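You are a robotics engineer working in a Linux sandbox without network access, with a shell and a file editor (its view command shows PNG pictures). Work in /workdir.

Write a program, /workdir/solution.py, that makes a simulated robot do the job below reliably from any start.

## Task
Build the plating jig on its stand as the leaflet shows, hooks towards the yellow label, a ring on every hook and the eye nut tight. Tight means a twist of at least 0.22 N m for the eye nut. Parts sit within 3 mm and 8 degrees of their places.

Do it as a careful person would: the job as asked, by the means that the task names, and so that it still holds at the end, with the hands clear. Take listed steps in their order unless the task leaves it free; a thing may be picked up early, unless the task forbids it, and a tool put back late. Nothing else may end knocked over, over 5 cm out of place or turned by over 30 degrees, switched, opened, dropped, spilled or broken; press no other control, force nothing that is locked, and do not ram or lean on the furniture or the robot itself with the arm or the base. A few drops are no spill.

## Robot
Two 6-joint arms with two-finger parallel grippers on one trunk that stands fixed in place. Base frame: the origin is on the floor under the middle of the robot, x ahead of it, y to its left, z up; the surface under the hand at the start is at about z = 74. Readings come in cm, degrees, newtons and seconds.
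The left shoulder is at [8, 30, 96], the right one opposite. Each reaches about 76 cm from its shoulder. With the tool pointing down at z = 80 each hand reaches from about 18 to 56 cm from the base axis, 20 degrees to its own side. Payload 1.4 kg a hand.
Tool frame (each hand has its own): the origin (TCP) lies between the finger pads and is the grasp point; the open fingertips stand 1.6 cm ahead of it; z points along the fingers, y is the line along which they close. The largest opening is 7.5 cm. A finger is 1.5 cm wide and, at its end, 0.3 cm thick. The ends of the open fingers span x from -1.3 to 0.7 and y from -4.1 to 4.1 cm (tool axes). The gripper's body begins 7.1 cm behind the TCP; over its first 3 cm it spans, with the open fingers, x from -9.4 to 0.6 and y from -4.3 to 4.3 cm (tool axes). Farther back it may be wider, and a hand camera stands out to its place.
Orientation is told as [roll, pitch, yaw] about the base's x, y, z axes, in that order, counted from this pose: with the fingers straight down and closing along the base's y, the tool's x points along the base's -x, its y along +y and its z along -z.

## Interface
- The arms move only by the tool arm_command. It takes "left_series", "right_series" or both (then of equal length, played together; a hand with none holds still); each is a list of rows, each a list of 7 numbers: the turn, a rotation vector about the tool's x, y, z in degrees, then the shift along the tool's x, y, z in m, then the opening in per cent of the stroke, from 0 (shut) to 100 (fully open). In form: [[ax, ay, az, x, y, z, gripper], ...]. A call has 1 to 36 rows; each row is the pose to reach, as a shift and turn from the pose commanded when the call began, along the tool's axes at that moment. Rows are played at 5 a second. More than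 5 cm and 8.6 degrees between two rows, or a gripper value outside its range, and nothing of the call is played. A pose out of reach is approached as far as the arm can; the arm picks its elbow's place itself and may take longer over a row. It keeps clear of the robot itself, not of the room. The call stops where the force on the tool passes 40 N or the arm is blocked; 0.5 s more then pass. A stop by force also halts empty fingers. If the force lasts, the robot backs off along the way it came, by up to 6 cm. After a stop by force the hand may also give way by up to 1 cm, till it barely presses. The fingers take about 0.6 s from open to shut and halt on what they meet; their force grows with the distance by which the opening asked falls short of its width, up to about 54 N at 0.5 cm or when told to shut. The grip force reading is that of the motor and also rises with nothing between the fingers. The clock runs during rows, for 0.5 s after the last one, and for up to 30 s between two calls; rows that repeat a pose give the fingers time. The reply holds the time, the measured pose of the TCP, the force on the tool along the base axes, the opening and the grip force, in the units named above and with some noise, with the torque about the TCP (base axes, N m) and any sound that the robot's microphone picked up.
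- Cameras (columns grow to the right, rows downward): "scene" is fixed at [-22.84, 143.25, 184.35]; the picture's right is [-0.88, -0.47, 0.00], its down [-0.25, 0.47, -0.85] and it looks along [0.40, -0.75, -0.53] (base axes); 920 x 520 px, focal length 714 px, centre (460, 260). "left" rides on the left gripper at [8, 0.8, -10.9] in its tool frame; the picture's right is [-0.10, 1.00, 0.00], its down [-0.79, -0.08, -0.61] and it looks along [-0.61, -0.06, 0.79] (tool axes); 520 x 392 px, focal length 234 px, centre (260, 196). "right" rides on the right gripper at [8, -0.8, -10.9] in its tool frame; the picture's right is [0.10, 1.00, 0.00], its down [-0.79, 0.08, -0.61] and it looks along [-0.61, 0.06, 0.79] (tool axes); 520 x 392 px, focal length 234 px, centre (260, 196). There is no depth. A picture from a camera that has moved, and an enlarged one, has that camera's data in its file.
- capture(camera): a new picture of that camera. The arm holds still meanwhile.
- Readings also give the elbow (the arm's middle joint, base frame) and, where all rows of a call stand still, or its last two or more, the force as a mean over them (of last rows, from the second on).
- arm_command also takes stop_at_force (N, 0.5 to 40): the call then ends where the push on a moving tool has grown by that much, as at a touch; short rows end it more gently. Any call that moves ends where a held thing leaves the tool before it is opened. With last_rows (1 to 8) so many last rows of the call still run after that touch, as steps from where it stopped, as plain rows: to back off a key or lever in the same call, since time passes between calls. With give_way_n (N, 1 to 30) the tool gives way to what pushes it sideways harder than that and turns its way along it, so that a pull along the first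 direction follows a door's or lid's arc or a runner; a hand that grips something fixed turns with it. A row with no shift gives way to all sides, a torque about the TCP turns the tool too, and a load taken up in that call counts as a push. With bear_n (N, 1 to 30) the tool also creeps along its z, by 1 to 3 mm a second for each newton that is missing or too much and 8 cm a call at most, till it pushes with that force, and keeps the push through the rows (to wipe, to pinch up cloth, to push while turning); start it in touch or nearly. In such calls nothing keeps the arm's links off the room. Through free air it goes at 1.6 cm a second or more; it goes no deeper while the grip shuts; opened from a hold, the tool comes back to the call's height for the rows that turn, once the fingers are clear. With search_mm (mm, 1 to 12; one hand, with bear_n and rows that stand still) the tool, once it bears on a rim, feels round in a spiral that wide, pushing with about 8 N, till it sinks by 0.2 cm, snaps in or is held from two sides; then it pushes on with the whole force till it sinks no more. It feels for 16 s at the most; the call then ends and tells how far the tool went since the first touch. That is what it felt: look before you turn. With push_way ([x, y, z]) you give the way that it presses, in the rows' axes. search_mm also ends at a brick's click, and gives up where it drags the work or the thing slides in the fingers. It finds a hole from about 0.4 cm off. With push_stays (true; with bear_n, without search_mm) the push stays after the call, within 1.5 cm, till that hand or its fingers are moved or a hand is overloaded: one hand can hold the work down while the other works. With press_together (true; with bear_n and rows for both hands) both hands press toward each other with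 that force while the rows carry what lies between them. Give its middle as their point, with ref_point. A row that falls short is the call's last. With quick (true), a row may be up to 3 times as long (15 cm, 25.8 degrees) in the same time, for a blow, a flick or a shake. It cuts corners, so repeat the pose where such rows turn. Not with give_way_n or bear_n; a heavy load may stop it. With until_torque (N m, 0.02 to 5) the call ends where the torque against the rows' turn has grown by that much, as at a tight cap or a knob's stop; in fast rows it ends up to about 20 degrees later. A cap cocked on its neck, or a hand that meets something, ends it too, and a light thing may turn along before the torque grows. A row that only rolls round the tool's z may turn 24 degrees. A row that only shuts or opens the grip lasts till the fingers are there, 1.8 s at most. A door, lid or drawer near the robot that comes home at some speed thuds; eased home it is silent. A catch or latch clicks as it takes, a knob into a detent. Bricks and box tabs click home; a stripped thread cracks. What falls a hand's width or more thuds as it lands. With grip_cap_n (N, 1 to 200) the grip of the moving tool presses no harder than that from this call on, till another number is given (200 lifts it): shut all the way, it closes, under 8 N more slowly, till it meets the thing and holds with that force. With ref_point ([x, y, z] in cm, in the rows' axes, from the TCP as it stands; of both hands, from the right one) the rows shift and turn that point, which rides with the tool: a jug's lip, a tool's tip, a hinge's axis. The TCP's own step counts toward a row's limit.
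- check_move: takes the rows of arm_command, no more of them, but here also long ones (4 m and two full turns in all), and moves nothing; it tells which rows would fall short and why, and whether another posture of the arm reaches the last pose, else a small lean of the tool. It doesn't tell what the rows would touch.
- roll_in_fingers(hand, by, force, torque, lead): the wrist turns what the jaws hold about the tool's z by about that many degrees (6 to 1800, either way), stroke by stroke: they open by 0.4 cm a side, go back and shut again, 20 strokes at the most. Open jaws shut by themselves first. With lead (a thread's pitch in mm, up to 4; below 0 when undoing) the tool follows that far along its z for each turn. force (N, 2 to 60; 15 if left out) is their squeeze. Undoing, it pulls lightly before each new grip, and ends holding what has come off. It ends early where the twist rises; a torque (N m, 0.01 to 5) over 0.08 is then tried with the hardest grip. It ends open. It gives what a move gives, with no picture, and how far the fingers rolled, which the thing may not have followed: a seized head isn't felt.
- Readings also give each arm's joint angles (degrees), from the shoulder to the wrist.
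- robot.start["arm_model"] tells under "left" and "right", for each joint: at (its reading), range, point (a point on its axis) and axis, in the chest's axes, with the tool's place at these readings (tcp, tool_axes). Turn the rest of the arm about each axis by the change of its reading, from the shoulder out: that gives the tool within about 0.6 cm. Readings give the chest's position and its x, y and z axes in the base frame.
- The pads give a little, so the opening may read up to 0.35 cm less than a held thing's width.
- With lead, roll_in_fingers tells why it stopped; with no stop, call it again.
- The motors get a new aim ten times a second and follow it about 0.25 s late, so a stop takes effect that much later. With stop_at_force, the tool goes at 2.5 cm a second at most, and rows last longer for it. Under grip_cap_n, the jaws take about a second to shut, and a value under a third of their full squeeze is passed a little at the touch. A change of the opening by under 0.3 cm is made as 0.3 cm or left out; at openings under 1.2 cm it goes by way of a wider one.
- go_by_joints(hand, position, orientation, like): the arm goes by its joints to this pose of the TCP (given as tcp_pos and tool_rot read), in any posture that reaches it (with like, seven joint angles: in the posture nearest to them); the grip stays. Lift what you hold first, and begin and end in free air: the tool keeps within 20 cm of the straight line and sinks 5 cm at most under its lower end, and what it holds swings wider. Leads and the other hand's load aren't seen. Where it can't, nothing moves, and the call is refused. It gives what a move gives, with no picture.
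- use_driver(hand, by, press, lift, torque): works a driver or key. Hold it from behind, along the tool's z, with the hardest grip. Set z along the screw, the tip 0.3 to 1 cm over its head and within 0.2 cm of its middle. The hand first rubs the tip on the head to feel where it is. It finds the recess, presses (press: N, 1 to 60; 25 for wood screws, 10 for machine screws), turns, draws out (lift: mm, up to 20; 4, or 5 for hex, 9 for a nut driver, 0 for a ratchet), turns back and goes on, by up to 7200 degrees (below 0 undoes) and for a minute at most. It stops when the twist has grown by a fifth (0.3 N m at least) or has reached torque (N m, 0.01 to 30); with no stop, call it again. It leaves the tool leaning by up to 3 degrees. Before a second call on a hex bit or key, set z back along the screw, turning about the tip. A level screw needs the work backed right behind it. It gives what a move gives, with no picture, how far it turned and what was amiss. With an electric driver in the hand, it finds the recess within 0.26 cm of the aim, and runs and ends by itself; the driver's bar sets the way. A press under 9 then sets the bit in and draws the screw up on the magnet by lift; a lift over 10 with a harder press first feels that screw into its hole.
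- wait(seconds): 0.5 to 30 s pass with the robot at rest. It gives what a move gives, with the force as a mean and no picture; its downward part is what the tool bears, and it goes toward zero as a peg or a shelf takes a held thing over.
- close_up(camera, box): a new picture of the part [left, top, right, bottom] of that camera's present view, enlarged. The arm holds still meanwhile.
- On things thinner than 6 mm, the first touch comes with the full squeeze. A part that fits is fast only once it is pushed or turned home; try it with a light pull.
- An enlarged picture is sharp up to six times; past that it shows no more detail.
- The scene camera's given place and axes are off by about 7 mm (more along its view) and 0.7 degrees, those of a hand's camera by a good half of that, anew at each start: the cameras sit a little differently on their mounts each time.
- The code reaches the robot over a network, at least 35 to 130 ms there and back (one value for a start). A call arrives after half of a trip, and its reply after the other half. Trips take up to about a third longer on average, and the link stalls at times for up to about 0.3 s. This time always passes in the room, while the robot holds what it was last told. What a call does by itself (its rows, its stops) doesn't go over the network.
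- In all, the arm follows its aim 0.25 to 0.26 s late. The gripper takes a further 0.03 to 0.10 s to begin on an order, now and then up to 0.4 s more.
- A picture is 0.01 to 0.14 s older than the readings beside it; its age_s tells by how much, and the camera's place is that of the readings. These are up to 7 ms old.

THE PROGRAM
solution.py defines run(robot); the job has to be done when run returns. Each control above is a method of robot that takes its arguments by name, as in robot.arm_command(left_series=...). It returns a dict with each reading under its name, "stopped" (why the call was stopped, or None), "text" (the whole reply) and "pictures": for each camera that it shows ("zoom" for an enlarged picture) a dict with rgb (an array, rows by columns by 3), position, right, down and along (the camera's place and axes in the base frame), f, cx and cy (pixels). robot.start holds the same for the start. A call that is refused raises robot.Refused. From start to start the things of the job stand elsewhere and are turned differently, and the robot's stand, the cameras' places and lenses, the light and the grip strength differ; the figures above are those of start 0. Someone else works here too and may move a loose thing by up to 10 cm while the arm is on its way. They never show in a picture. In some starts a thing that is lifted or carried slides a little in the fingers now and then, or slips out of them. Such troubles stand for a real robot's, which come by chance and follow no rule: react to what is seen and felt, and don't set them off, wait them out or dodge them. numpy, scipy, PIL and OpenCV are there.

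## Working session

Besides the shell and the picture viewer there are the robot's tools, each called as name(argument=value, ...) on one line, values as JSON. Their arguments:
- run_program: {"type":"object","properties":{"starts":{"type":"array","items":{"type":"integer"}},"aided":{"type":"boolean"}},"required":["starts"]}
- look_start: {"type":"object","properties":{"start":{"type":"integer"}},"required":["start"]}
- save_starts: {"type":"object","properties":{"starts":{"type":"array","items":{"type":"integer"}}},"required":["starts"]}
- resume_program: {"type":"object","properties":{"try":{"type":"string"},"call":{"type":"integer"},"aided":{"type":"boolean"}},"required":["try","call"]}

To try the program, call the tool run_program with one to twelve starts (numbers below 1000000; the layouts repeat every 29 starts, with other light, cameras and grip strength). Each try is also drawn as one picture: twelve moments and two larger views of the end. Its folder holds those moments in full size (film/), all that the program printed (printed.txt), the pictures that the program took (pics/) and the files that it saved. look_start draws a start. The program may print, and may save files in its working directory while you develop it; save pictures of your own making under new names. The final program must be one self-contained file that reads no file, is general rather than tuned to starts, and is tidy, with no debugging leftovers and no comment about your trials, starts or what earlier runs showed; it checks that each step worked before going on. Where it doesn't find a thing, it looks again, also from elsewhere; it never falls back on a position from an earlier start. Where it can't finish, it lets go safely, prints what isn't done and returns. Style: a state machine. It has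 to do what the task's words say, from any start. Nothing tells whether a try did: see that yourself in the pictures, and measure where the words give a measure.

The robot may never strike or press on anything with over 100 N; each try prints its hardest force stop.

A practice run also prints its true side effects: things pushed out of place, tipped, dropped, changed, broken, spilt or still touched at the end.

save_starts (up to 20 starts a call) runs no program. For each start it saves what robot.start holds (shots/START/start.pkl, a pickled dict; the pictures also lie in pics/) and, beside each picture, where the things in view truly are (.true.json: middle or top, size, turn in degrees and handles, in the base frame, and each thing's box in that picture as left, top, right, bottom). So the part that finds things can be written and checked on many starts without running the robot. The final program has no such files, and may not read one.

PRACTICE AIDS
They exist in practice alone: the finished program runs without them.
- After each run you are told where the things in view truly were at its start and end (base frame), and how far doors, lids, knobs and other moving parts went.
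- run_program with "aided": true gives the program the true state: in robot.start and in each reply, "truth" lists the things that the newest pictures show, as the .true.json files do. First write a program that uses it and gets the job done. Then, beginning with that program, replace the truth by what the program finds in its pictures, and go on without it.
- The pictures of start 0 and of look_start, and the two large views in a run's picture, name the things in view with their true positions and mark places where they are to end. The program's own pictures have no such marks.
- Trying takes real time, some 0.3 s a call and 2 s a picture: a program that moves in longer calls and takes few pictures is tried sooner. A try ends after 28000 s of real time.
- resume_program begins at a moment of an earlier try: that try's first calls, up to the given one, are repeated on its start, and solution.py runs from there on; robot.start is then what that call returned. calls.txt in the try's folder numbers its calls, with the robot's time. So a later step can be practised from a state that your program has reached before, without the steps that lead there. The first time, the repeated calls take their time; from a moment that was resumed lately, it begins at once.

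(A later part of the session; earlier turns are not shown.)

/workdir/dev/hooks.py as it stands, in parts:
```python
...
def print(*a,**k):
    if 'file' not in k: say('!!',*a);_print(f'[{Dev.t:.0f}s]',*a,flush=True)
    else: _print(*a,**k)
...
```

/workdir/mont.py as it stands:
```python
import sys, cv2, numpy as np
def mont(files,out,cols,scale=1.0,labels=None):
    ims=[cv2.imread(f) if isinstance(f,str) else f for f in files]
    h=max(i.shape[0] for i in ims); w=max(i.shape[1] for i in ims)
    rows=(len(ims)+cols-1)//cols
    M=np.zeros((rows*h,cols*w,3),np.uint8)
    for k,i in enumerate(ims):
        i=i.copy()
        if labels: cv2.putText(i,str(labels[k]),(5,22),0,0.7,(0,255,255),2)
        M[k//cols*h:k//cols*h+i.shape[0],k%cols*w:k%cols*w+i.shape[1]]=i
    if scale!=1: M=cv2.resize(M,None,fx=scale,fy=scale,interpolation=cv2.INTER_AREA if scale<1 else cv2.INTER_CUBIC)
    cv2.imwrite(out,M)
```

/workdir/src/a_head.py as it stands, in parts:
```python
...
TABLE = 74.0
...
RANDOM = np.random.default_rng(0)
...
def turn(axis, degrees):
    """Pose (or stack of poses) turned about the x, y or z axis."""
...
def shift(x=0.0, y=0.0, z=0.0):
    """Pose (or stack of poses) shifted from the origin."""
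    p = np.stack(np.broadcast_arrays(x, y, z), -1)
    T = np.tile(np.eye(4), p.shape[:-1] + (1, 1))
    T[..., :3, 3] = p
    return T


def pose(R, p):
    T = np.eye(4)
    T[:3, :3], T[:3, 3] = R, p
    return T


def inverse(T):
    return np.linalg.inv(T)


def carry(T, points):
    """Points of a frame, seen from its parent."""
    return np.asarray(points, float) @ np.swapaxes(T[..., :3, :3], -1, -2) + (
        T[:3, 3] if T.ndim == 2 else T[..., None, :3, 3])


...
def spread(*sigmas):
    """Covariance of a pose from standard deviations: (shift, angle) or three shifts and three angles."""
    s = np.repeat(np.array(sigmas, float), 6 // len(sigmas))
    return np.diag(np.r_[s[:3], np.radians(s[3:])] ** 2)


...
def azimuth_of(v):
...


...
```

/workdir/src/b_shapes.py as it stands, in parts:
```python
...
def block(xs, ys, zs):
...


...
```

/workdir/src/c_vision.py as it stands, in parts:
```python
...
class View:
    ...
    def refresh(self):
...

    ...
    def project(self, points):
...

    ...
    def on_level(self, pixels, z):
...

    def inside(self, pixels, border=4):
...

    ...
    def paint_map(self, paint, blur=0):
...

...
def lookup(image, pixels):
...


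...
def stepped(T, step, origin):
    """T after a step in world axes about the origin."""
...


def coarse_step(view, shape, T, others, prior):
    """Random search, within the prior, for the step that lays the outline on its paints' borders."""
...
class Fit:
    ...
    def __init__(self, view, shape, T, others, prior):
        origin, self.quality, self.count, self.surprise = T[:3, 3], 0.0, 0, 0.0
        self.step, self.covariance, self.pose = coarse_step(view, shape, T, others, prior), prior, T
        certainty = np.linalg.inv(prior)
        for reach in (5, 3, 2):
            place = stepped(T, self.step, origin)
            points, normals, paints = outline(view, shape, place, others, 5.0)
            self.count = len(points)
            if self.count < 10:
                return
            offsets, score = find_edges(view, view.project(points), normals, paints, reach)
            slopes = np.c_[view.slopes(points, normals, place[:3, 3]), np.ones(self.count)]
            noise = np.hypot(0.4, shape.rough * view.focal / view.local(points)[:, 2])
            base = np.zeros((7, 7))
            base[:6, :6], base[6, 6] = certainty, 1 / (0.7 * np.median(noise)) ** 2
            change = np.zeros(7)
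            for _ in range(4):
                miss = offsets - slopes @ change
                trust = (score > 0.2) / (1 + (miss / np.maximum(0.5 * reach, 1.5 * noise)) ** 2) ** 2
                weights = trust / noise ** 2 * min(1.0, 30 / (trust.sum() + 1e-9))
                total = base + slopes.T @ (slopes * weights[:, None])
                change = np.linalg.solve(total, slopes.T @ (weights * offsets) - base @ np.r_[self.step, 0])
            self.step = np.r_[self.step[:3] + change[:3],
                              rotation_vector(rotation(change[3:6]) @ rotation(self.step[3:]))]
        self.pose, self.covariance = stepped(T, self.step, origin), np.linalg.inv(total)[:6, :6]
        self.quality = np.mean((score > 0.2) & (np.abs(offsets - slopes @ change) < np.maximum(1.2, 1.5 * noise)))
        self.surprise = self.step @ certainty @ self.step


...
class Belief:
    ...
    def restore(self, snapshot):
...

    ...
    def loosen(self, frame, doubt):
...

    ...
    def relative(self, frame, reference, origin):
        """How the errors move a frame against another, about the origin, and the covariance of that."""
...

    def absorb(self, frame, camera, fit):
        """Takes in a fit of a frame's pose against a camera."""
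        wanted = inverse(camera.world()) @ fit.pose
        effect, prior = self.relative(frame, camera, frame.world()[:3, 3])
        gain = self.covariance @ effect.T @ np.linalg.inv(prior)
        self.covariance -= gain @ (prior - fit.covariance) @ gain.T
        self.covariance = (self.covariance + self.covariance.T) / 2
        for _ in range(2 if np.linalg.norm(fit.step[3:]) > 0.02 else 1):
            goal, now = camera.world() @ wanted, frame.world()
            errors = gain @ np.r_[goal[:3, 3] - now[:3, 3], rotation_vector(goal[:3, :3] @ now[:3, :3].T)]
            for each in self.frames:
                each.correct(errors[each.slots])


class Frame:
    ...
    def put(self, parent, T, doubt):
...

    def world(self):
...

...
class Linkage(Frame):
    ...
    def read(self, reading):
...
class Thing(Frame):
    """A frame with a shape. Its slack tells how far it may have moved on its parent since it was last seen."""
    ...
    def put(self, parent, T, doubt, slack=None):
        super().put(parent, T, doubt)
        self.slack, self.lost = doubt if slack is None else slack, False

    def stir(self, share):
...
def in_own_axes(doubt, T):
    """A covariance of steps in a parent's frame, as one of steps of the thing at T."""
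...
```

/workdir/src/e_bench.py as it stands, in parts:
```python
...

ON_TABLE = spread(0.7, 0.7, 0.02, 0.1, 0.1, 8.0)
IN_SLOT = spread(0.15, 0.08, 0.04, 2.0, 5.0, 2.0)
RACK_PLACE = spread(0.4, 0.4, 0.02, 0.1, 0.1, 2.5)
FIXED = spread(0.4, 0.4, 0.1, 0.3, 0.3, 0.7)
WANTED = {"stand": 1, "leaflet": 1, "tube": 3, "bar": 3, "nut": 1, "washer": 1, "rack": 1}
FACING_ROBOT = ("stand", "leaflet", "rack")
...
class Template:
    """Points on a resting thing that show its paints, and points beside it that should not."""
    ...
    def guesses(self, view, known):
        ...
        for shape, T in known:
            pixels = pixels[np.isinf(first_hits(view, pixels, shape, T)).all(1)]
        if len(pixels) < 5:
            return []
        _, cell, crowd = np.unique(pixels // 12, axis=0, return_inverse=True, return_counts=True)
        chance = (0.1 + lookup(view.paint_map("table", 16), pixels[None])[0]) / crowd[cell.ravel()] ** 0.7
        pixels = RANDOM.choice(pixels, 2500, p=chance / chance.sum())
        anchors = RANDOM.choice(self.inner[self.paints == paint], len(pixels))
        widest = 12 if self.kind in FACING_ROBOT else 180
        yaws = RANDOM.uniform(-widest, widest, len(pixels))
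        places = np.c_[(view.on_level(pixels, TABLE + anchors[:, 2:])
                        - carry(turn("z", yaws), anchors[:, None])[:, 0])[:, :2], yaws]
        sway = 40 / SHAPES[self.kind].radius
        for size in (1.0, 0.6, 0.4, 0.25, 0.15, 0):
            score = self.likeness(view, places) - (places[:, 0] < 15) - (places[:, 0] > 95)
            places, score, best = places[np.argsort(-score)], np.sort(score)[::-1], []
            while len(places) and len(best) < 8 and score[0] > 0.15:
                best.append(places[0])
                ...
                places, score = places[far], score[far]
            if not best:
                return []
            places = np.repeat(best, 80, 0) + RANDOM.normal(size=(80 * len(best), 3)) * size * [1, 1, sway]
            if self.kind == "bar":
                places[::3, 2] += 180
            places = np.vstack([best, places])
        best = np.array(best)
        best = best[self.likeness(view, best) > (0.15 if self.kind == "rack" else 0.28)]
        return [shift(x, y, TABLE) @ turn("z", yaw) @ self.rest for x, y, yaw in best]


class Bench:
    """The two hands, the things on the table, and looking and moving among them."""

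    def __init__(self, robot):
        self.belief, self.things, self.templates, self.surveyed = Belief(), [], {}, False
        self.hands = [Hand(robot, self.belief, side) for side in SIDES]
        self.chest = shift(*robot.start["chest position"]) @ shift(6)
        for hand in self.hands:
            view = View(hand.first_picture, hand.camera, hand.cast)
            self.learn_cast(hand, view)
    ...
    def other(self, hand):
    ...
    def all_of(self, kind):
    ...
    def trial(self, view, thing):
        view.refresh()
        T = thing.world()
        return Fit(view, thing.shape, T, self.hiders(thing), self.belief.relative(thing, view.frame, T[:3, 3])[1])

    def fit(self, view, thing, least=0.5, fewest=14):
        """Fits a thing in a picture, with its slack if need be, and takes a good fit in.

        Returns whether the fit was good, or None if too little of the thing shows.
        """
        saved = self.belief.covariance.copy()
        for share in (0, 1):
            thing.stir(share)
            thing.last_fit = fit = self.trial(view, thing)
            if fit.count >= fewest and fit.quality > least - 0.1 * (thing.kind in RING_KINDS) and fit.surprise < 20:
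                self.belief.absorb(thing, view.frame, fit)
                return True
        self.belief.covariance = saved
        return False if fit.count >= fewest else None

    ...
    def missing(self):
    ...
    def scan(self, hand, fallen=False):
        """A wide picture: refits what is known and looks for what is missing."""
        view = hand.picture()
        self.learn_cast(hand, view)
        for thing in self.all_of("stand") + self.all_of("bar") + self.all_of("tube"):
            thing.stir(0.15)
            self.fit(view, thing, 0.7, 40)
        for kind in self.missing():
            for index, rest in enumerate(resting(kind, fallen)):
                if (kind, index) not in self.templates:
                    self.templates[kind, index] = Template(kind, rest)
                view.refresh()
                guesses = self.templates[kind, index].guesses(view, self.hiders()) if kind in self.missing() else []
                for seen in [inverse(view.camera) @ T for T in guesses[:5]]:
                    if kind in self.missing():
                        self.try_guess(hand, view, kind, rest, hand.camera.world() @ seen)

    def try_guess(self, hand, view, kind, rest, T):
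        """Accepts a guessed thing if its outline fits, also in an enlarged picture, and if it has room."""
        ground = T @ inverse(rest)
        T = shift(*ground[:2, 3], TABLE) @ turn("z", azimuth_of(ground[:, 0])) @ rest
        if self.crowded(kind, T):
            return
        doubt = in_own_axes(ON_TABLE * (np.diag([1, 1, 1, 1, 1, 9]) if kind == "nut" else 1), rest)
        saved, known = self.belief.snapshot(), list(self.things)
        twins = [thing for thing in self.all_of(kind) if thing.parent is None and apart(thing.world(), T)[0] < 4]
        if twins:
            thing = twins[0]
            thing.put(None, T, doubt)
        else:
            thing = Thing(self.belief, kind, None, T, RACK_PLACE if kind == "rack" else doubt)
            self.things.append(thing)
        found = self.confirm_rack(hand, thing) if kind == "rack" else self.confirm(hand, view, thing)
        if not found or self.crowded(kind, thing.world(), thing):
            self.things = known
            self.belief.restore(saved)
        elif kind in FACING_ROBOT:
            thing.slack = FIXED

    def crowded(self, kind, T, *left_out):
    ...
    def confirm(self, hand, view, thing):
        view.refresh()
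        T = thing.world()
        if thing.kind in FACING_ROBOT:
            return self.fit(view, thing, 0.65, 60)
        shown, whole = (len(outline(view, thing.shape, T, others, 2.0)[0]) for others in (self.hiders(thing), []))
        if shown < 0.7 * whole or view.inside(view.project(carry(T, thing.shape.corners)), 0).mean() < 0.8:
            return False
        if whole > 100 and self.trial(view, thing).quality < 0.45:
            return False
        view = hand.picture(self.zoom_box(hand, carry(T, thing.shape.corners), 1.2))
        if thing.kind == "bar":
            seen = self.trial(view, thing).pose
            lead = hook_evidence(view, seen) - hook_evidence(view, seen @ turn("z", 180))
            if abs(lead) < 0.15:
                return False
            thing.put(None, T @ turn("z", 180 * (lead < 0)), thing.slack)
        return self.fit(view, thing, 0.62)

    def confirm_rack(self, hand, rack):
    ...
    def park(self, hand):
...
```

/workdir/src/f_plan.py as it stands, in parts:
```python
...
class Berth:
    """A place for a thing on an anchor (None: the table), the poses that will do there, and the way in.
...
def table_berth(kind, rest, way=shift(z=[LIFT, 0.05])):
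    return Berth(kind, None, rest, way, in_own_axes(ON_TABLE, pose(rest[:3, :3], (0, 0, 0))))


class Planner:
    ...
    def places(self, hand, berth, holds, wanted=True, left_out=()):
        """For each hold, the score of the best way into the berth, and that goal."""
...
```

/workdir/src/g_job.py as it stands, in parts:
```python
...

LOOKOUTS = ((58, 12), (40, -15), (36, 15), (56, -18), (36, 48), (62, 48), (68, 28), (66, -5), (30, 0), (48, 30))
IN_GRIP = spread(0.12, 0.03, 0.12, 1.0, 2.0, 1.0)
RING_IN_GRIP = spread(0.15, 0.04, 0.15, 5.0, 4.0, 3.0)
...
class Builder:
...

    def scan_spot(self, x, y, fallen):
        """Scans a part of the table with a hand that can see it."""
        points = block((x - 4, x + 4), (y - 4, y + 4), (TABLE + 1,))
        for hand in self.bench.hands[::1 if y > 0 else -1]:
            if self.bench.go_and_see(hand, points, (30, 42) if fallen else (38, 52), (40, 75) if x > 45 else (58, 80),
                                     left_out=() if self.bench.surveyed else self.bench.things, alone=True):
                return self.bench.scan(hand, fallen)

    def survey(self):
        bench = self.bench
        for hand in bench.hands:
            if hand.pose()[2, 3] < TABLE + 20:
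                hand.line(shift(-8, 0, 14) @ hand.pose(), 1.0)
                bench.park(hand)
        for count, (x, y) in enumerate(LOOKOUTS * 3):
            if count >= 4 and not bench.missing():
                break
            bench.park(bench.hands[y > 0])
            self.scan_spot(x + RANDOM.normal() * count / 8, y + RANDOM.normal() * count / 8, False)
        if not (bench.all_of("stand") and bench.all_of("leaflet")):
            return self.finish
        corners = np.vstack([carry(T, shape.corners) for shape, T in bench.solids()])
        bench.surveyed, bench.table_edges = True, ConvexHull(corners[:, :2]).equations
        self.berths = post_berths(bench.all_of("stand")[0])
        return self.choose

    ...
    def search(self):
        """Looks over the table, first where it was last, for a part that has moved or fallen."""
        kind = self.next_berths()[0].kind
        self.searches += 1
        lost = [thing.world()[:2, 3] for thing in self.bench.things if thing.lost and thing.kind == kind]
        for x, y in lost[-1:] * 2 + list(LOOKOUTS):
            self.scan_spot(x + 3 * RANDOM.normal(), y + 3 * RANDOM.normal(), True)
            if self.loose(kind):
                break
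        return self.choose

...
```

```bash
cd /workdir; ls runs/016_start0 | head -80 | tr '\n' ' '; cat runs/016_start0/log.txt | cut -c1-170 | head -120
```

```text
calls.txt ck0029.pkl film film.png log.txt o001.jpg o002.jpg o003.jpg o004.jpg o005.jpg o006.jpg o007.jpg o008.jpg o009.jpg o010.jpg o011.jpg o012.jpg o013.jpg o014.jpg o015.jpg o016.jpg o017.jpg o018.jpg pics printed.txt solution.py [0s c0] == survey cpu 1
[2s c1]   mv l 7 at [ 31.94  30.43 103.08] miss [ 0.24 -0.04  0.11] 0.3 F [-1.4, 0.0, -1.2] w 7.51
[5s c2]   mv l 10 at [ 18.95  37.05 104.45] miss [ 0.1  -0.38  0.2 ] 2.1 F [1.2, -1.8, 2.2] w 7.51
[7s c3]   mv r 7 at [ 31.57 -30.2  102.14] miss [-0.17  0.05 -0.07] 0.3 F [-0.4, 0.3, -2.6] w 7.51
[10s c4]   mv r 10 at [ 18.69 -37.32 104.54] miss [-0.16  0.09  0.29] 0.8 F [-0.5, 0.4, 1.4] w 7.51
[13s c5]   mv l 11 at [ 35.79  20.08 102.89] miss [-0.03 -0.04 -0.43] 1.4 F [-2.9, 1.1, -1.8] w 7.51
[13s c6]   p1 l f234 stand ok q0.92 n98 s14 [ 1.05 -0.89 -2.01  0.63  3.79 -1.25]
[13s c7]   p2 l f1168 tube ok q0.97 n115 s2 [-0.52 -0.14  0.02  0.32  0.07 -0.14]
[13s c8]   p3 l f1168 tube ok q0.99 n102 s9 [ 1.27 -2.42  0.03 -0.09 -0.07  1.86]
[13s c9]   p4 l f1159 tube ok q0.97 n114 s7 [ 2.04 -0.2   0.01  0.15 -0.02 -2.55]
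[13s c10]   p5 l f1168 tube ok q1.00 n68 s17 [ 2.55 -1.84  0.09 -0.04 -0.08  4.62]
[13s c11]   p6 l f783 bar ok q0.90 n185 s1 [-0.15 -0.13 -0.08  0.02  0.11 -0.49]
[13s c12]   p7 l f1168 nut NO q0.49 n79 s1 [ 0.92 -0.29 -0.02  0.    0.01 13.68]
[13s c13]   p8 l f1168 nut NO q0.12 n123 s2 [ 0.74 -0.98  0.    0.    0.01 19.86]
[13s c14]   p9 l f1159 nut NO q0.48 n79 s7 [ 0.7   2.58 -0.05  0.03  0.01 -0.65]
[13s c15]   p10 l f1168 nut NO q0.48 n82 s8 [-1.63  2.61 -0.06  0.04 -0.03  1.36]
[13s c16]   p11 l f1168 washer ok q0.98 n55 s1 [ 0.69 -0.44  0.    0.   -0.   -0.66]
[19s c18]   mv l 11 at [ 15.72  40.05 103.71] miss [-0.22  0.48  0.27] 3.1 F [1.1, 0.7, 2.0] w 7.51
[23s c19]   mv r 17 at [ 33.07 -25.11 101.52] miss [ 0.14  0.17 -0.34] 0.9 F [-3.8, -0.9, -3.0] w 7.51
[23s c20]   p13 r f234 stand ok q0.77 n60 s10 [ 3.05 -0.2   0.19  2.01 -0.04  0.15]
[23s c21]   p14 r f1168 bar ok q0.89 n98 s6 [-0.26  0.69 -0.08 -0.9   0.24 -1.51]
[23s c22]   p15 r f1168 nut ok q0.92 n63 s2 [  0.13   0.5   -0.41   0.24  -0.07 -19.56]
[28s c23]   mv r 17 at [ 16.69 -36.58 104.08] miss [-0.    0.03 -0.05] 0.5 F [0.2, 0.2, 2.4] w 7.51
[33s c24]   mv l 17 at [ 28.11  24.73 100.61] miss [-0.42 -0.32 -0.43] 1.3 F [-2.9, 1.7, -2.2] w 7.51
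[33s c25]   p16 l f234 bar ok q1.00 n46 s9 [ 1.31 -0.37  0.42 -0.05 -0.81 -2.84]
[37s c26]   mv l 17 at [ 15.81  39.26 103.74] miss [-0.08  0.16  0.22] 1.1 F [-0.5, -1.3, 1.7] w 7.51
[41s c27]   mv r 12 at [ 32.45 -30.   102.3 ] miss [ 0.14 -0.26 -0.45] 0.4 F [-2.7, 0.3, -2.6] w 7.51
[41s c28]   p17 r f234 leaflet ok q0.94 n78 s12 [-2.9   1.73  0.44  0.88 -0.14 -0.95]
[41s c29]   p18 r f1168 bar ok q0.88 n128 s3 [ 0.11  0.54 -0.48 -0.57 -0.18 -0.09]
[41s c29] == choose cpu 4
[41s c29] stand [56.76 10.44 74.   -0.04  0.14 -0.8 ] 
[41s c29] tube [44.29 24.11 77.    0.01 -0.02 72.4 ] 
[41s c29] tube [38.33 -4.23 77.   -0.   -0.02 19.04] 
[41s c29] tube [63.29 -3.56 77.    0.01 -0.   49.39] 
[41s c29] bar [70.24 38.31 74.    0.    0.01 49.74] 
[41s c29] washer [  41.58    7.98   74.25    0.      0.   -154.62] 
[41s c29] rack [ 49.12 -19.31  74.     0.06   0.02  -1.64] 
[41s c29] bar [  46.21   42.56   74.      0.02   -0.12 -169.66] 
[41s c29] nut [ 32.66 -21.96  74.     0.03   0.02 -62.71] 
[41s c29] leaflet [ 75.56 -12.23  74.     0.06  -0.01  -2.89] 
[41s c29] bar [34.05 35.13 74.   -0.04 -0.01 -9.58] 
[41s c29] left [-0.97 -1.63  0.73 -0.4  -0.78 -1.22] [ 3.61 31.43 94.91 -0.09 -1.67  0.44] lag [-0.52  0.33 -0.05 -0.02 -0.49 -0.44  0.68  0.9   0.91  0.94  0.56  0.92] c
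[41s c29] right [ 0.98 -0.68  0.43  0.9   1.33  0.71] [  4.41 -29.58  95.93   0.06  -0.42   0.43] lag [-0.16  0.1  -0.39  0.27 -0.2  -0.28  0.66  0.79  1.24  1.1   0.73  
[41s c29] == finish cpu 4
[45s c30]   mv r 12 at [ 16.61 -36.72 104.17] miss [-0.14  0.01  0.13] 0.3 F [0.6, -0.5, 1.7] w 7.51
[45s c30] !! not done: ['tube', 'bar', 'tube', 'bar', 'tube', 'bar', 'washer', 'nut']
[45s c30] stand [56.76 10.44 74.   -0.04  0.14 -0.8 ] 
[45s c30] tube [44.29 24.11 77.    0.01 -0.02 72.4 ] 
[45s c30] tube [38.33 -4.23 77.   -0.   -0.02 19.04] 
[45s c30] tube [63.29 -3.56 77.    0.01 -0.   49.39] 
[45s c30] bar [70.24 38.31 74.    0.    0.01 49.74] 
[45s c30] washer [  41.58    7.98   74.25    0.      0.   -154.62] 
[45s c30] rack [ 49.12 -19.31  74.     0.06   0.02  -1.64] 
[45s c30] bar [  46.21   42.56   74.      0.02   -0.12 -169.66] 
[45s c30] nut [ 32.66 -21.96  74.     0.03   0.02 -62.71] 
[45s c30] leaflet [ 75.56 -12.23  74.     0.06  -0.01  -2.89] 
[45s c30] bar [34.05 35.13 74.   -0.04 -0.01 -9.58] 
[45s c30] left [-0.97 -1.63  0.73 -0.4  -0.78 -1.22] [ 3.61 31.43 94.91 -0.09 -1.67  0.44] lag [-0.52  0.33 -0.05 -0.02 -0.49 -0.44  0.68  0.9   0.91  0.94  0.56  0.92] c
[45s c30] right [ 0.98 -0.68  0.43  0.9   1.33  0.71] [  4.41 -29.58  95.93   0.06  -0.42   0.43] lag [ 0.02  0.22 -0.22  0.03 -0.16 -0.27  0.62  0.77  1.28  1.03  0.75  
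```

```bash
cd /workdir; ls shots/0 shots/0/pics; python -c "
import json,glob
for f in sorted(glob.glob('shots/0/pics/*scene*.true.json')):
    d=json.load(open(f))
    for t in (d if isinstance(d,list) else d.get('things',d)): print(t)
" | cut -c1-220; ls runs/016_start0/pics | head -5
```

```text
shots/0:
pics
start.pkl

shots/0/pics:
000_left.json
000_left.png
000_left.true.json
000_right.json
000_right.png
000_right.true.json
000_scene.json
000_scene.png
000_scene.true.json
{'name': 'spacer tube', 'centre': [46.6, 21.9, 77.0], 'size': [2.8, 2.7, 6.0], 'yaw': 49.0, 'tilt': 0, 'foot_top_z': [74.0, 80.0], 'box': [432, 316, 444, 342]}
{'name': 'hook bar', 'centre': [36.0, 34.7, 74.8], 'size': [26.0, 5.1, 1.6], 'yaw': -101.0, 'tilt': 0, 'foot_top_z': [74.0, 75.6], 'box': [408, 348, 492, 416]}
{'name': 'large ring', 'centre': [46.4, -13.7, 77.4], 'size': [4.9, 0.5, 4.9], 'yaw': -90.0, 'tilt': 4, 'foot_top_z': [74.9, 79.8], 'box': [496, 252, 505, 268]}
{'name': 'large ring', 'centre': [50.2, -13.7, 77.4], 'size': [4.9, 0.5, 4.9], 'yaw': -90.0, 'tilt': 4, 'foot_top_z': [74.9, 79.8], 'box': [484, 248, 492, 264]}
{'name': 'large ring', 'centre': [54.4, -13.7, 77.4], 'size': [4.9, 0.5, 4.9], 'yaw': -90.0, 'tilt': 4, 'foot_top_z': [74.9, 79.8], 'box': [471, 245, 479, 260]}
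{'name': 'large ring', 'centre': [59.0, -13.7, 77.4], 'size': [4.9, 0.5, 4.9], 'yaw': -90.0, 'tilt': 4, 'foot_top_z': [74.9, 79.8], 'box': [457, 241, 465, 256]}
{'name': 'spacer tube', 'centre': [66.3, -5.4, 77.0], 'size': [2.8, 2.7, 6.0], 'yaw': -152.0, 'tilt': 0, 'foot_top_z': [74.0, 80.0]}
{'name': 'hook bar', 'centre': [50.9, 41.0, 74.8], 'size': [26.0, 5.1, 1.6], 'yaw': 101.0, 'tilt': 0, 'foot_top_z': [74.0, 75.6], 'box': [348, 340, 408, 418]}
{'name': 'triangle ring', 'centre': [46.2, -21.5, 77.1], 'size': [4.8, 0.4, 4.3], 'yaw': -90.0, 'tilt': 1, 'foot_top_z': [74.9, 79.3], 'box': [508, 242, 516, 256]}
{'name': 'triangle ring', 'centre': [50.4, -21.5, 77.1], 'size': [4.8, 0.4, 4.3], 'yaw': -90.0, 'tilt': 1, 'foot_top_z': [74.9, 79.3], 'box': [495, 238, 503, 252]}
{'name': 'triangle ring', 'centre': [54.6, -21.5, 77.1], 'size': [4.8, 0.4, 4.3], 'yaw': -90.0, 'tilt': 1, 'foot_top_z': [74.9, 79.3], 'box': [483, 235, 490, 248]}
{'name': 'triangle ring', 'centre': [58.8, -21.5, 77.1], 'size': [4.8, 0.4, 4.3], 'yaw': -90.0, 'tilt': 1, 'foot_top_z': [74.9, 79.3], 'box': [470, 231, 477, 245]}
{'name': 'spacer tube', 'centre': [41.3, -6.6, 77.0], 'size': [2.8, 2.7, 6.0], 'yaw': 170.0, 'tilt': 0, 'foot_top_z': [74.0, 80.0], 'box': [501, 266, 512, 290]}
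{'name': 'hook bar', 'centre': [71.5, 35.9, 74.8], 'size': [26.0, 5.1, 1.6], 'yaw': -39.0, 'tilt': 0, 'foot_top_z': [74.0, 75.6], 'box': [304, 306, 346, 373]}
{'name': 'small ring', 'centre': [46.0, -29.3, 76.7], 'size': [3.5, 0.4, 3.5], 'yaw': -90.0, 'tilt': 5, 'foot_top_z': [74.9, 78.5]}
{'name': 'small ring', 'centre': [50.2, -29.3, 76.7], 'size': [3.5, 0.4, 3.5], 'yaw': -90.0, 'tilt': 5, 'foot_top_z': [74.9, 78.5]}
000_left.json
000_left.png
000_right.json
000_right.png
000_scene.json
```

```bash
cd /workdir; for s in 5 13 15 20 23 24 28; do echo "== $s"; grep -v " mv " runs/016_start$s/log.txt | grep -v "c[0-9]*\] \(tube\|bar\|stand\|nut\|washer\|rack\|leaflet\|left\|right\)" | awk '{print $4,$5,$6,$7}' | sed 's/ f[0-9]* / /' | awk '{print $2,$3}' | sort | uniq -c | tr '\n' ';'; echo; grep "c[0-9]*\] \(tube\|bar\|stand\|nut\|washer\|rack\|leaflet\)" runs/016_start$s/log.txt | tail -11 | awk '{print $3}' | tr '\n' ' '; echo; done; grep leaflet runs/016_start20/log.txt | head -20 | cut -c1-120
```

```text
== 5
      7 bar ok;      1 cpu 1;      2 cpu 5;      1 done: ['tube',;      1 leaflet ok;      7 nut NO;      1 nut ok;      7 stand ok;      4 tube ok;      6 washer NO;      1 washer ok;
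stand tube rack tube tube bar nut washer bar bar leaflet 
== 13
     27 bar ok;      1 cpu 1;      2 cpu 10;      1 done: ['tube',;      3 leaflet NO;      1 leaflet ok;      1 nut ok;     17 stand ok;      3 tube ok;      1 washer ok;
stand tube tube tube nut washer rack bar bar bar leaflet 
== 15
     25 bar ok;      1 cpu 1;      2 cpu 12;      1 done: ['tube',;     13 leaflet NO;      1 leaflet ok;      9 nut NO;      1 nut ok;     26 stand ok;      5 tube NO;      5 tube ok;      1 washer ok;
stand washer rack bar tube tube nut bar tube bar leaflet 
== 20
     36 bar ok;      1 cpu 1;      1 cpu 16;      1 done: [];     46 leaflet NO;      5 nut NO;      1 nut ok;     21 stand ok;      1 tube NO;      8 tube ok;      1 washer NO;      1 washer ok;
stand tube tube bar washer rack bar nut tube bar 
== 23
      4 bar ok;      1 cpu 1;      2 cpu 4;      1 done: ['tube',;      1 leaflet NO;      1 leaflet ok;      1 nut NO;      1 nut ok;      1 stand NO;      3 stand ok;      3 tube ok;      1 washer ok;
stand tube tube tube bar nut washer rack leaflet bar bar 
== 24
     13 bar ok;      1 cpu 1;      2 cpu 5;      1 done: ['tube',;      1 leaflet ok;      1 nut ok;      4 stand ok;     10 tube ok;      1 washer ok;
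stand tube bar nut washer rack bar tube bar tube leaflet 
== 28
      3 bar ok;      1 cpu 1;      2 cpu 6;      1 done: ['tube',;      1 leaflet ok;      8 nut NO;      1 nut ok;      9 stand NO;      1 stand ok;      6 tube ok;      8 washer NO;      1 washer ok;
leaflet tube rack tube tube stand bar washer bar bar nut 
[13s c6]   p1 l f234 leaflet NO q0.60 n65 s10 [ -1.89   2.81  -0.22   0.18   0.29 -10.69]
[13s c6]   p1 l f234 leaflet NO q0.03 n133 s0 [ 0.01  0.09 -0.    0.01 -0.   -4.04]
[13s c6]   p1 l f234 leaflet NO q0.58 n62 s4 [ -0.62   1.86   0.     0.01   0.02 -14.5 ]
[40s c33]   p22 r f234 leaflet NO q0.10 n175 s9 [ 1.79  1.05  0.56  0.06 -0.89 14.97]
[50s c43]   p29 l f234 leaflet NO q0.13 n138 s10 [ 0.71  1.34  0.11  0.09  0.   29.26]
[50s c43]   p29 l f234 leaflet NO q0.02 n129 s0 [-0.15  0.12  0.01  0.01  0.01 -1.16]
[57s c47]   p31 r f234 leaflet NO q0.06 n127 s1 [ 0.27 -0.73  0.04 -0.02  0.01 -8.45]
[57s c47]   p31 r f234 leaflet NO q0.10 n145 s2 [-1.29  0.42  0.02  0.04  0.05  7.23]
[65s c51]   p33 l f234 leaflet NO q0.13 n85 s6 [ 2.39 -0.74 -0.04 -0.01 -0.02 12.02]
[65s c51]   p33 l f234 leaflet NO q0.21 n87 s0 [-0.14 -0.26  0.07  0.06  0.04  3.45]
[65s c51]   p33 l f234 leaflet NO q0.15 n85 s3 [ 0.56 -1.04 -0.24 -0.15  0.02  6.32]
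[65s c51]   p33 l f234 leaflet NO q0.12 n83 s1 [ 0.74 -0.52 -0.04 -0.01 -0.    7.87]
[65s c51]   p33 l f234 leaflet NO q0.20 n74 s1 [0.12 0.88 0.16 0.09 0.   3.66]
[69s c53]   p34 l f234 leaflet NO q0.02 n122 s0 [-0.33 -0.06 -0.01  0.01  0.01 -4.45]
[69s c53]   p34 l f234 leaflet NO q0.03 n131 s2 [-0.71  0.91 -0.01 -0.01  0.01 12.07]
[69s c53]   p34 l f234 leaflet NO q0.01 n145 s1 [ 0.03  0.23 -0.01  0.01  0.01 11.47]
[76s c56]   p35 r f234 leaflet NO q0.02 n88 s0 [-0.27  0.26  0.01  0.06  0.06  1.03]
[99s c67]   p39 l f234 leaflet NO q0.24 n67 s1 [-0.7   0.26 -0.03 -0.03 -0.04  2.52]
[99s c67]   p39 l f234 leaflet NO q0.02 n134 s0 [-0.02  0.01  0.    0.    0.   -1.78]
[99s c67]   p39 l f234 leaflet NO q0.23 n66 s1 [ 0.65 -0.65 -0.08 -0.06 -0.02  0.72]
```

```bash
cd /workdir; python -c "
from mont import mont
mont(['runs/016_start20/o001.jpg','runs/016_start20/o022.jpg','runs/016_start20/o029.jpg','runs/016_start20/o033.jpg','runs/016_start15/o001.jpg','runs/016_start28/o001.jpg'],'v/m.png',3,1.0)
"; python - <<'E'
import json,glob
for s in (0,5,13,15,20,23,24,28):
    names=set()
    for f in glob.glob(f'/workdir/shots/{s}/pics/*.true.json'):
        d=json.load(open(f))
        for t in (d if isinstance(d,list) else d.get('things',d)):
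            if 'ring' not in t['name'] and 'tube' not in t['name'] and 'bar' not in t['name']: names.add(json.dumps(t))
    print(s,names)
E
```

```text
0 set()
5 set()
13 set()
15 set()
20 set()
23 set()
24 set()
28 set()
```

View /workdir/v/m.png

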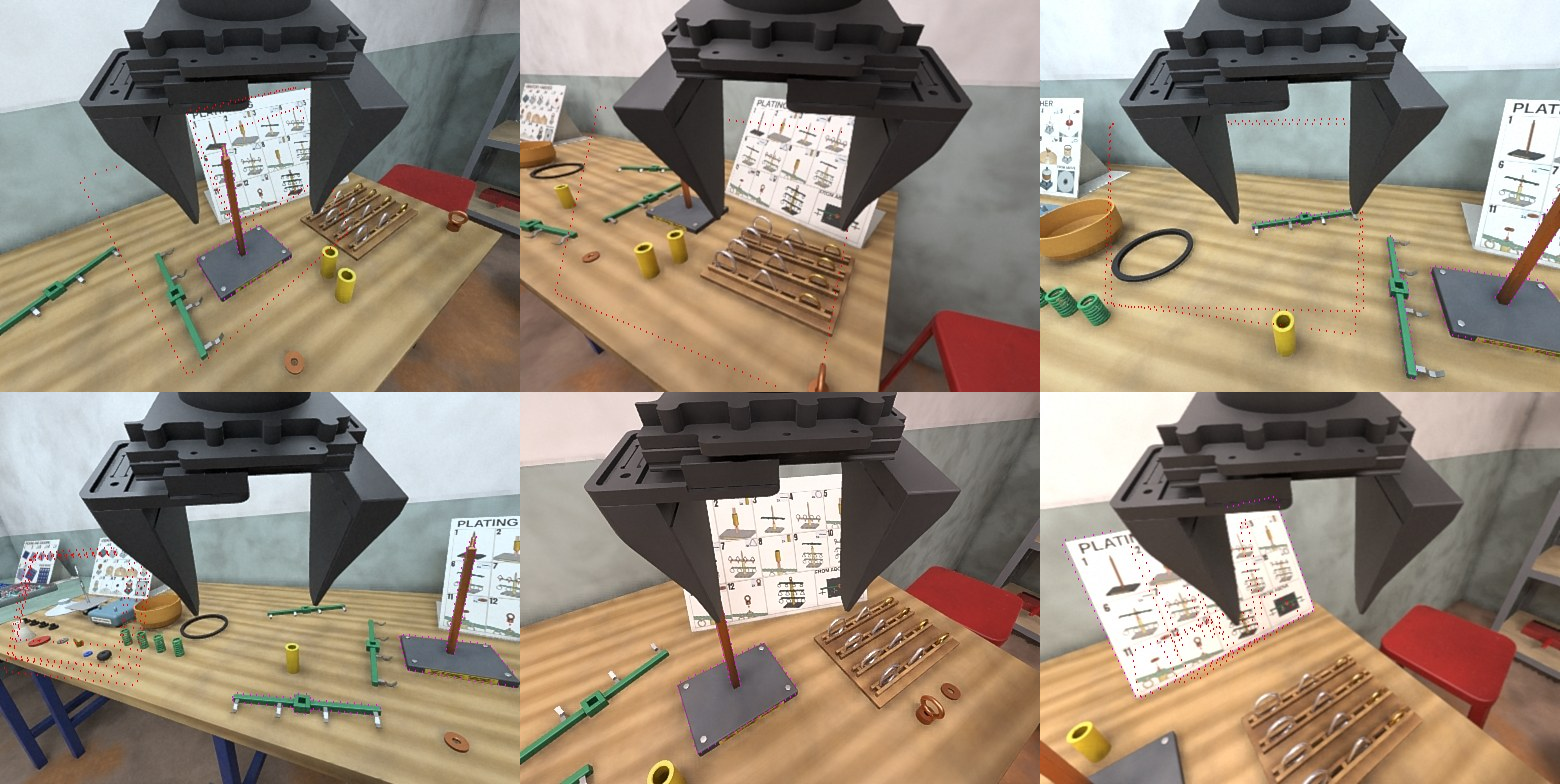

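```bash
cd /workdir; for s in 0 5 13 15 23 24 28; do grep "c[0-9]*\] \(stand\|leaflet\|rack\)" runs/016_start$s/log.txt | tail -3 | cut -d' ' -f3- | tr '\n' ' '; echo; done; python -c "
from mont import mont
mont(['shots/%d/pics/000_scene.png'%s for s in (20,28,13,15)],'v/m.png',2,0.9)
"
```

```text
stand [56.76 10.44 74.   -0.04  0.14 -0.8 ]  rack [ 49.12 -19.31  74.     0.06   0.02  -1.64]  leaflet [ 75.56 -12.23  74.     0.06  -0.01  -2.89]  
stand [47.88 23.84 74.03  0.21  0.15 -0.28]  rack [40.94 -6.03 74.    0.01  0.03 -0.38]  leaflet [62.55  8.51 74.   -0.04  0.   -1.34]  
stand [55.89  2.94 73.97  0.22  0.4  -0.48]  rack [ 49.24 -27.31  74.    -0.06   0.02  -0.1 ]  leaflet [ 69.6  -22.5   74.     0.    -0.01  -0.96]  
stand [51.53 23.46 74.11  0.2   0.03 -0.79]  rack [44.77 -6.89 74.    0.01 -0.01 -1.09]  leaflet [ 62.12   6.41  74.     0.04   0.01 -19.64]  
stand [56.23  8.16 74.01  0.06  0.07  1.12]  rack [ 50.9  -22.4   74.    -0.04  -0.     3.06]  leaflet [ 69.81 -20.71  74.    -0.     0.01   5.38]  
stand [57.69  7.72 73.99  0.21  0.26 -2.22]  rack [ 49.68 -21.89  74.     0.02   0.01  -2.24]  leaflet [ 73.72 -13.26  74.    -0.01  -0.01   0.76]  
leaflet [65.45 22.46 74.   -0.01 -0.01  4.9 ]  rack [41.19 15.71 74.    0.04  0.01  2.29]  stand [54.68 45.34 74.   -0.   -0.01 -7.98]  
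```

View /workdir/v/m.png

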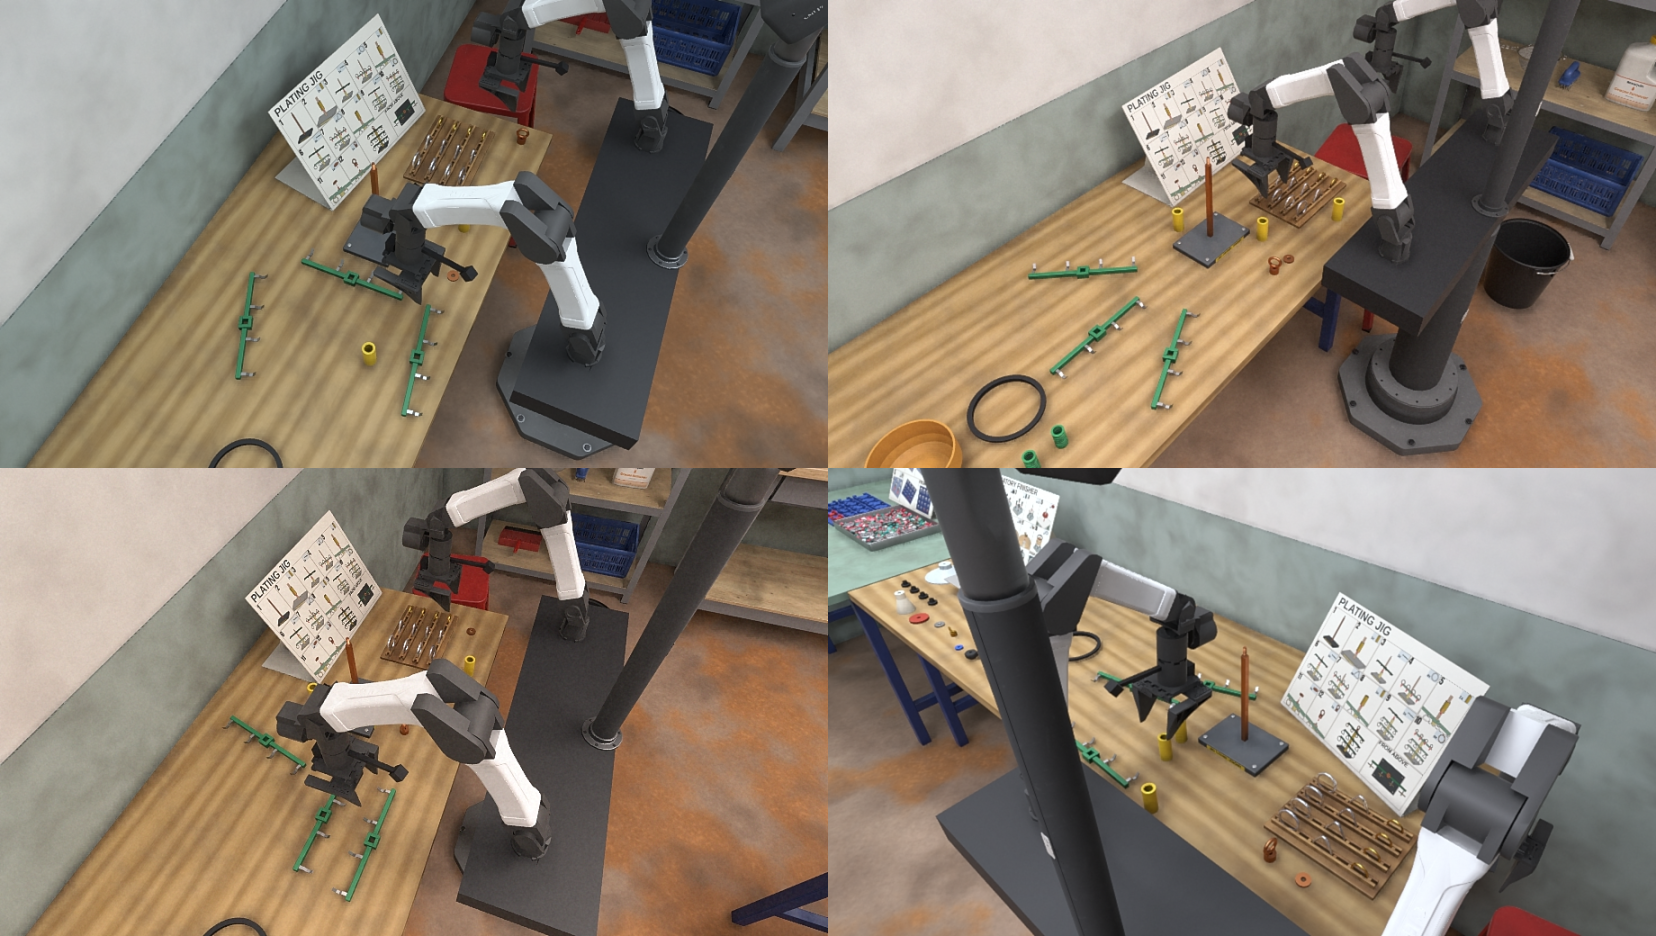

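```bash
cd /workdir; python - <<'E'
import re
def sub(f,a,b,n=1):
    s=open(f).read()
    assert s.count(a)>=1,(f,a)
    assert n==0 or s.count(a)==n,(f,a,s.count(a))
    open(f,'w').write(s.replace(a,b))
open('dev/ed.py','w').write('''def sub(f,a,b,n=1):
    f='/workdir/src/'+f+'.py' if '/' not in f else f
    s=open(f).read()
    assert s.count(a)>=1,(f,a)
    assert n==0 or s.count(a)==n,(f,a,s.count(a))
    open(f,'w').write(s.replace(a,b))
''')
V='src/c_vision.py';B='src/e_bench.py';J='src/g_job.py'
sub(V,'''        self.pose, self.covariance = stepped(T, self.step, origin), np.linalg.inv(total)[:6, :6]
''','''        total = np.linalg.inv(np.linalg.inv(total)[:6, :6])
        self.pose, self.information, self.pull = stepped(T, self.step, origin), total - certainty, total @ self.step
''')
sub(V,'''        self.step, self.covariance, self.pose = coarse_step(view, shape, T, others, prior), prior, T
''','''        self.step, self.pose = coarse_step(view, shape, T, others, prior), T
''')
sub(V,'''        wanted = inverse(camera.world()) @ fit.pose
        effect, prior = self.relative(frame, camera, frame.world()[:3, 3])
        gain = self.covariance @ effect.T @ np.linalg.inv(prior)
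        self.covariance -= gain @ (prior - fit.covariance) @ gain.T
''','''        T = frame.world()
        effect, prior = self.relative(frame, camera, T[:3, 3])
        posterior = np.linalg.inv(np.linalg.inv(prior) + fit.information)
        wanted = inverse(camera.world()) @ stepped(T, posterior @ fit.pull, T[:3, 3])
        gain = self.covariance @ effect.T @ np.linalg.inv(prior)
        self.covariance -= gain @ (prior - posterior) @ gain.T
''')
sub(V,'''        self.slack, self.lost = doubt if slack is None else slack, False
''','''        self.slack, self.lost, self.guessed = doubt if slack is None else slack, False, False
''')
sub(B,'''ON_TABLE = spread(0.7, 0.7, 0.02, 0.1, 0.1, 8.0)
IN_SLOT = spread(0.15, 0.08, 0.04, 2.0, 5.0, 2.0)
RACK_PLACE = spread(0.4, 0.4, 0.02, 0.1, 0.1, 2.5)
FIXED = spread(0.4, 0.4, 0.1, 0.3, 0.3, 0.7)
''','''LEVEL = spread(0, 0, 0.04, 0.15, 0.15, 0)
ON_TABLE = spread(0.7, 0.7, 0, 0, 0, 8.0)
ANYWHERE = spread(4.0, 4.0, 0, 0, 0, 5.0)
FIXED = spread(0.4, 0.4, 0.05, 0.1, 0.1, 0.7)
IN_SLOT = spread(0.15, 0.08, 0.04, 2.0, 5.0, 2.0)
GUESSED = {"rack": spread(0.4, 0.4, 0, 0, 0, 2.5), "leaflet": spread(1.5, 3.0, 0.5, 0.5, 2.0, 5.0),
           "nut": spread(0.7, 0.7, 0, 0, 0, 24.0)}
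''')
sub(B,'''                self.belief.absorb(thing, view.frame, fit)
                return True
''','''                for frame in (thing, thing.parent):
                    if getattr(frame, "guessed", False):
                        self.belief.loosen(frame, in_own_axes(ANYWHERE, pose(frame.T[:3, :3], (0, 0, 0))))
                        frame.guessed = False
                self.belief.absorb(thing, view.frame, fit)
                return True
''')
sub(B,'''        ground = T @ inverse(rest)
        T = shift(*ground[:2, 3], TABLE) @ turn("z", azimuth_of(ground[:, 0])) @ rest
        if self.crowded(kind, T):
            return
        doubt = in_own_axes(ON_TABLE * (np.diag([1, 1, 1, 1, 1, 9]) if kind == "nut" else 1), rest)
''','''        view.refresh()
        ground = T @ inverse(rest)
        T = shift(*view.on_level(view.project(ground[:3, 3]), TABLE)) @ turn("z", azimuth_of(ground[:, 0])) @ rest
        if self.crowded(kind, T):
            return
        doubt, slack = (in_own_axes(each, rest) for each in (LEVEL + GUESSED.get(kind, ON_TABLE), ON_TABLE))
''')
sub(B,'''        if twins:
            thing = twins[0]
            thing.put(None, T, doubt)
        else:
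            thing = Thing(self.belief, kind, None, T, RACK_PLACE if kind == "rack" else doubt)
            self.things.append(thing)
        found = self.confirm_rack(hand, thing) if kind == "rack" else self.confirm(hand, view, thing)
        if not found or self.crowded(kind, thing.world(), thing):
            self.things = known
            self.belief.restore(saved)
        elif kind in FACING_ROBOT:
            thing.slack = FIXED
''','''        thing = twins[0] if twins else Thing(self.belief, kind, None, T, doubt)
        thing.put(None, T, doubt, FIXED if kind in FACING_ROBOT else slack)
        thing.guessed = True
        self.things += [] if twins else [thing]
        found = self.confirm_rack(hand, thing) if kind == "rack" else self.confirm(hand, view, thing)
        if not found or self.crowded(kind, thing.world(), thing):
            self.things = known
            self.belief.restore(saved)
''')
sub(B,'''            thing.put(None, T @ turn("z", 180 * (lead < 0)), thing.slack)
''','''            thing.T = T @ turn("z", 180 * (lead < 0))
''')
# leaflet template
sub(B,'''class Bench:
''','''class LeafletTemplate(Template):
    """The leaflet is told by its foot: paper above, table before it, and no paper beside it."""

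    def __init__(self, kind, rest):
        self.kind, self.rest, lean = kind, rest, turn("y", 30)
        self.inner = carry(lean, block((0,), np.linspace(-19.5, 19.5, 27), (0.6, 2.0)))
        self.paints = np.full(len(self.inner), "paper")
        self.face = carry(lean, block((0,), (-20, -10, 0, 10, 20), np.linspace(3, 29, 8)))
        self.beside = carry(lean, block((0,), (-23, 23), np.linspace(1, 12, 6)))
        self.before = block((-1.5,), np.linspace(-19.5, 19.5, 27), (0,))

    def likeness(self, view, places):
        T = shift(places[:, 0], places[:, 1], TABLE) @ turn("z", places[:, 2])

        def shown(points, paint):
            pixels = view.project(carry(T, points))
            return lookup(view.paint_map(paint, 4), pixels) * view.inside(pixels, 0)

        foot = shown(self.inner, "paper").reshape(len(T), -1, 2).mean(2) * shown(self.before, "table")
        return foot.mean(1) + 0.4 * (shown(self.face, "paper").mean(1) - shown(self.beside, "paper").mean(1))


class Bench:
''')
sub(B,'''Template(kind, rest)
                view''','''(LeafletTemplate if kind == "leaflet" else Template)(kind, rest)
                view''')
sub(B,'''        widest = 12 if self.kind in FACING_ROBOT else 180
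''','''        widest = {"stand": 12, "rack": 12, "leaflet": 35}.get(self.kind, 180)
''')
sub(B,'''best = best[self.likeness(view, best) > (0.15 if self.kind == "rack" else 0.28)]''','''best = best[self.likeness(view, best) > {"rack": 0.15, "leaflet": 0.4}.get(self.kind, 0.28)]''')
sub(J,'''LOOKOUTS = ((58, 12), (40, -15), (36, 15), (56, -18), (36, 48), (62, 48), (68, 28), (66, -5), (30, 0), (48, 30))
''','''FIRST_LOOKOUTS = ((52, 15), (52, 45), (52, -10))
LOOKOUTS = ((-17, 5), (-15, 35), (8, 33), (0, 0), (-15, -26), (2, -28), (10, -10), (-22, -8), (12, 14), (-5, 20))
''')
sub(J,'''        for count, (x, y) in enumerate(LOOKOUTS * 3):
            if count >= 4 and not bench.missing():
                break
            bench.park(bench.hands[y > 0])
            self.scan_spot(x + RANDOM.normal() * count / 8, y + RANDOM.normal() * count / 8, False)
        if not (bench.all_of("stand") and bench.all_of("leaflet")):
            return self.finish
''','''        for spot in FIRST_LOOKOUTS * 3:
            if not bench.all_of("stand"):
                self.scan_spot(spot + 2 * RANDOM.normal(size=2), False)
        for count, offset in enumerate(LOOKOUTS * 3 * len(bench.all_of("stand"))):
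            if count < 5 or bench.missing():
                self.scan_spot(self.near_stand(offset) + RANDOM.normal(size=2) * count / 8, False)
        if not (bench.all_of("stand") and bench.all_of("leaflet")):
            return self.finish
''')
sub(J,'''    def scan_spot(self, x, y, fallen):
        """Scans a part of the table with a hand that can see it."""
        points = block((x - 4, x + 4), (y - 4, y + 4), (TABLE + 1,))
        for hand in self.bench.hands[::1 if y > 0 else -1]:
''','''    def near_stand(self, offset):
        return self.bench.all_of("stand")[0].world()[:2, 3] + offset

    def scan_spot(self, spot, fallen):
        """Scans a part of the table with a hand that can see it."""
        x, y = spot
        points = block((x - 4, x + 4), (y - 4, y + 4), (TABLE + 1,))
        for hand in self.bench.hands[::1 if y > 5 else -1]:
            self.bench.park(self.bench.other(hand))
''')
sub(J,'''        for x, y in lost[-1:] * 2 + list(LOOKOUTS):
            self.scan_spot(x + 3 * RANDOM.normal(), y + 3 * RANDOM.normal(), True)
''','''        for spot in lost[-1:] * 2 + [self.near_stand(offset) for offset in LOOKOUTS]:
            self.scan_spot(spot + 3 * RANDOM.normal(size=2), True)
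''')
sub('src/f_plan.py','''    return Berth(kind, None, rest, way, in_own_axes(ON_TABLE, pose(rest[:3, :3], (0, 0, 0))))''','''    return Berth(kind, None, rest, way, in_own_axes(ON_TABLE + LEVEL, pose(rest[:3, :3], (0, 0, 0))))''')
E
grep -n "covariance\b" src/*.py | grep fit; python - <<'E'
import pickle
d=pickle.load(open('/workdir/dev/lay.pkl','rb'));print(type(d));k=list(d)[0] if isinstance(d,dict) else 0;print(k,str(d[k])[:600])
E
cat runs/016_start0/printed.txt | head -30; ls runs/016_start0/film
```

```text
<class 'dict'>
0 {'spacer tube': [[46.6, 21.9, 49.0], [66.3, -5.4, -152.0], [41.3, -6.6, 170.0]], 'hook bar': [[36.0, 34.7, -101.0], [50.9, 41.0, 101.0], [71.5, 35.9, -39.0]], 'large ring': [[46.4, -13.7, -90.0], [50.2, -13.7, -90.0], [54.4, -13.7, -90.0], [59.0, -13.7, -90.0]], 'triangle ring': [[46.2, -21.5, -90.0], [50.4, -21.5, -90.0], [54.6, -21.5, -90.0], [58.8, -21.5, -90.0]], 'small ring': [[46.0, -29.3, -90.0], [50.2, -29.3, -90.0]]}
[45s] not done: ['tube', 'bar', 'tube', 'bar', 'tube', 'bar', 'washer', 'nut']
00_0s.png
01_5s.png
02_5s.png
03_10s.png
04_15s.png
05_23s.png
06_23s.png
07_28s.png
08_37s.png
09_45s.png
10_45s.png
11_45s.png
```

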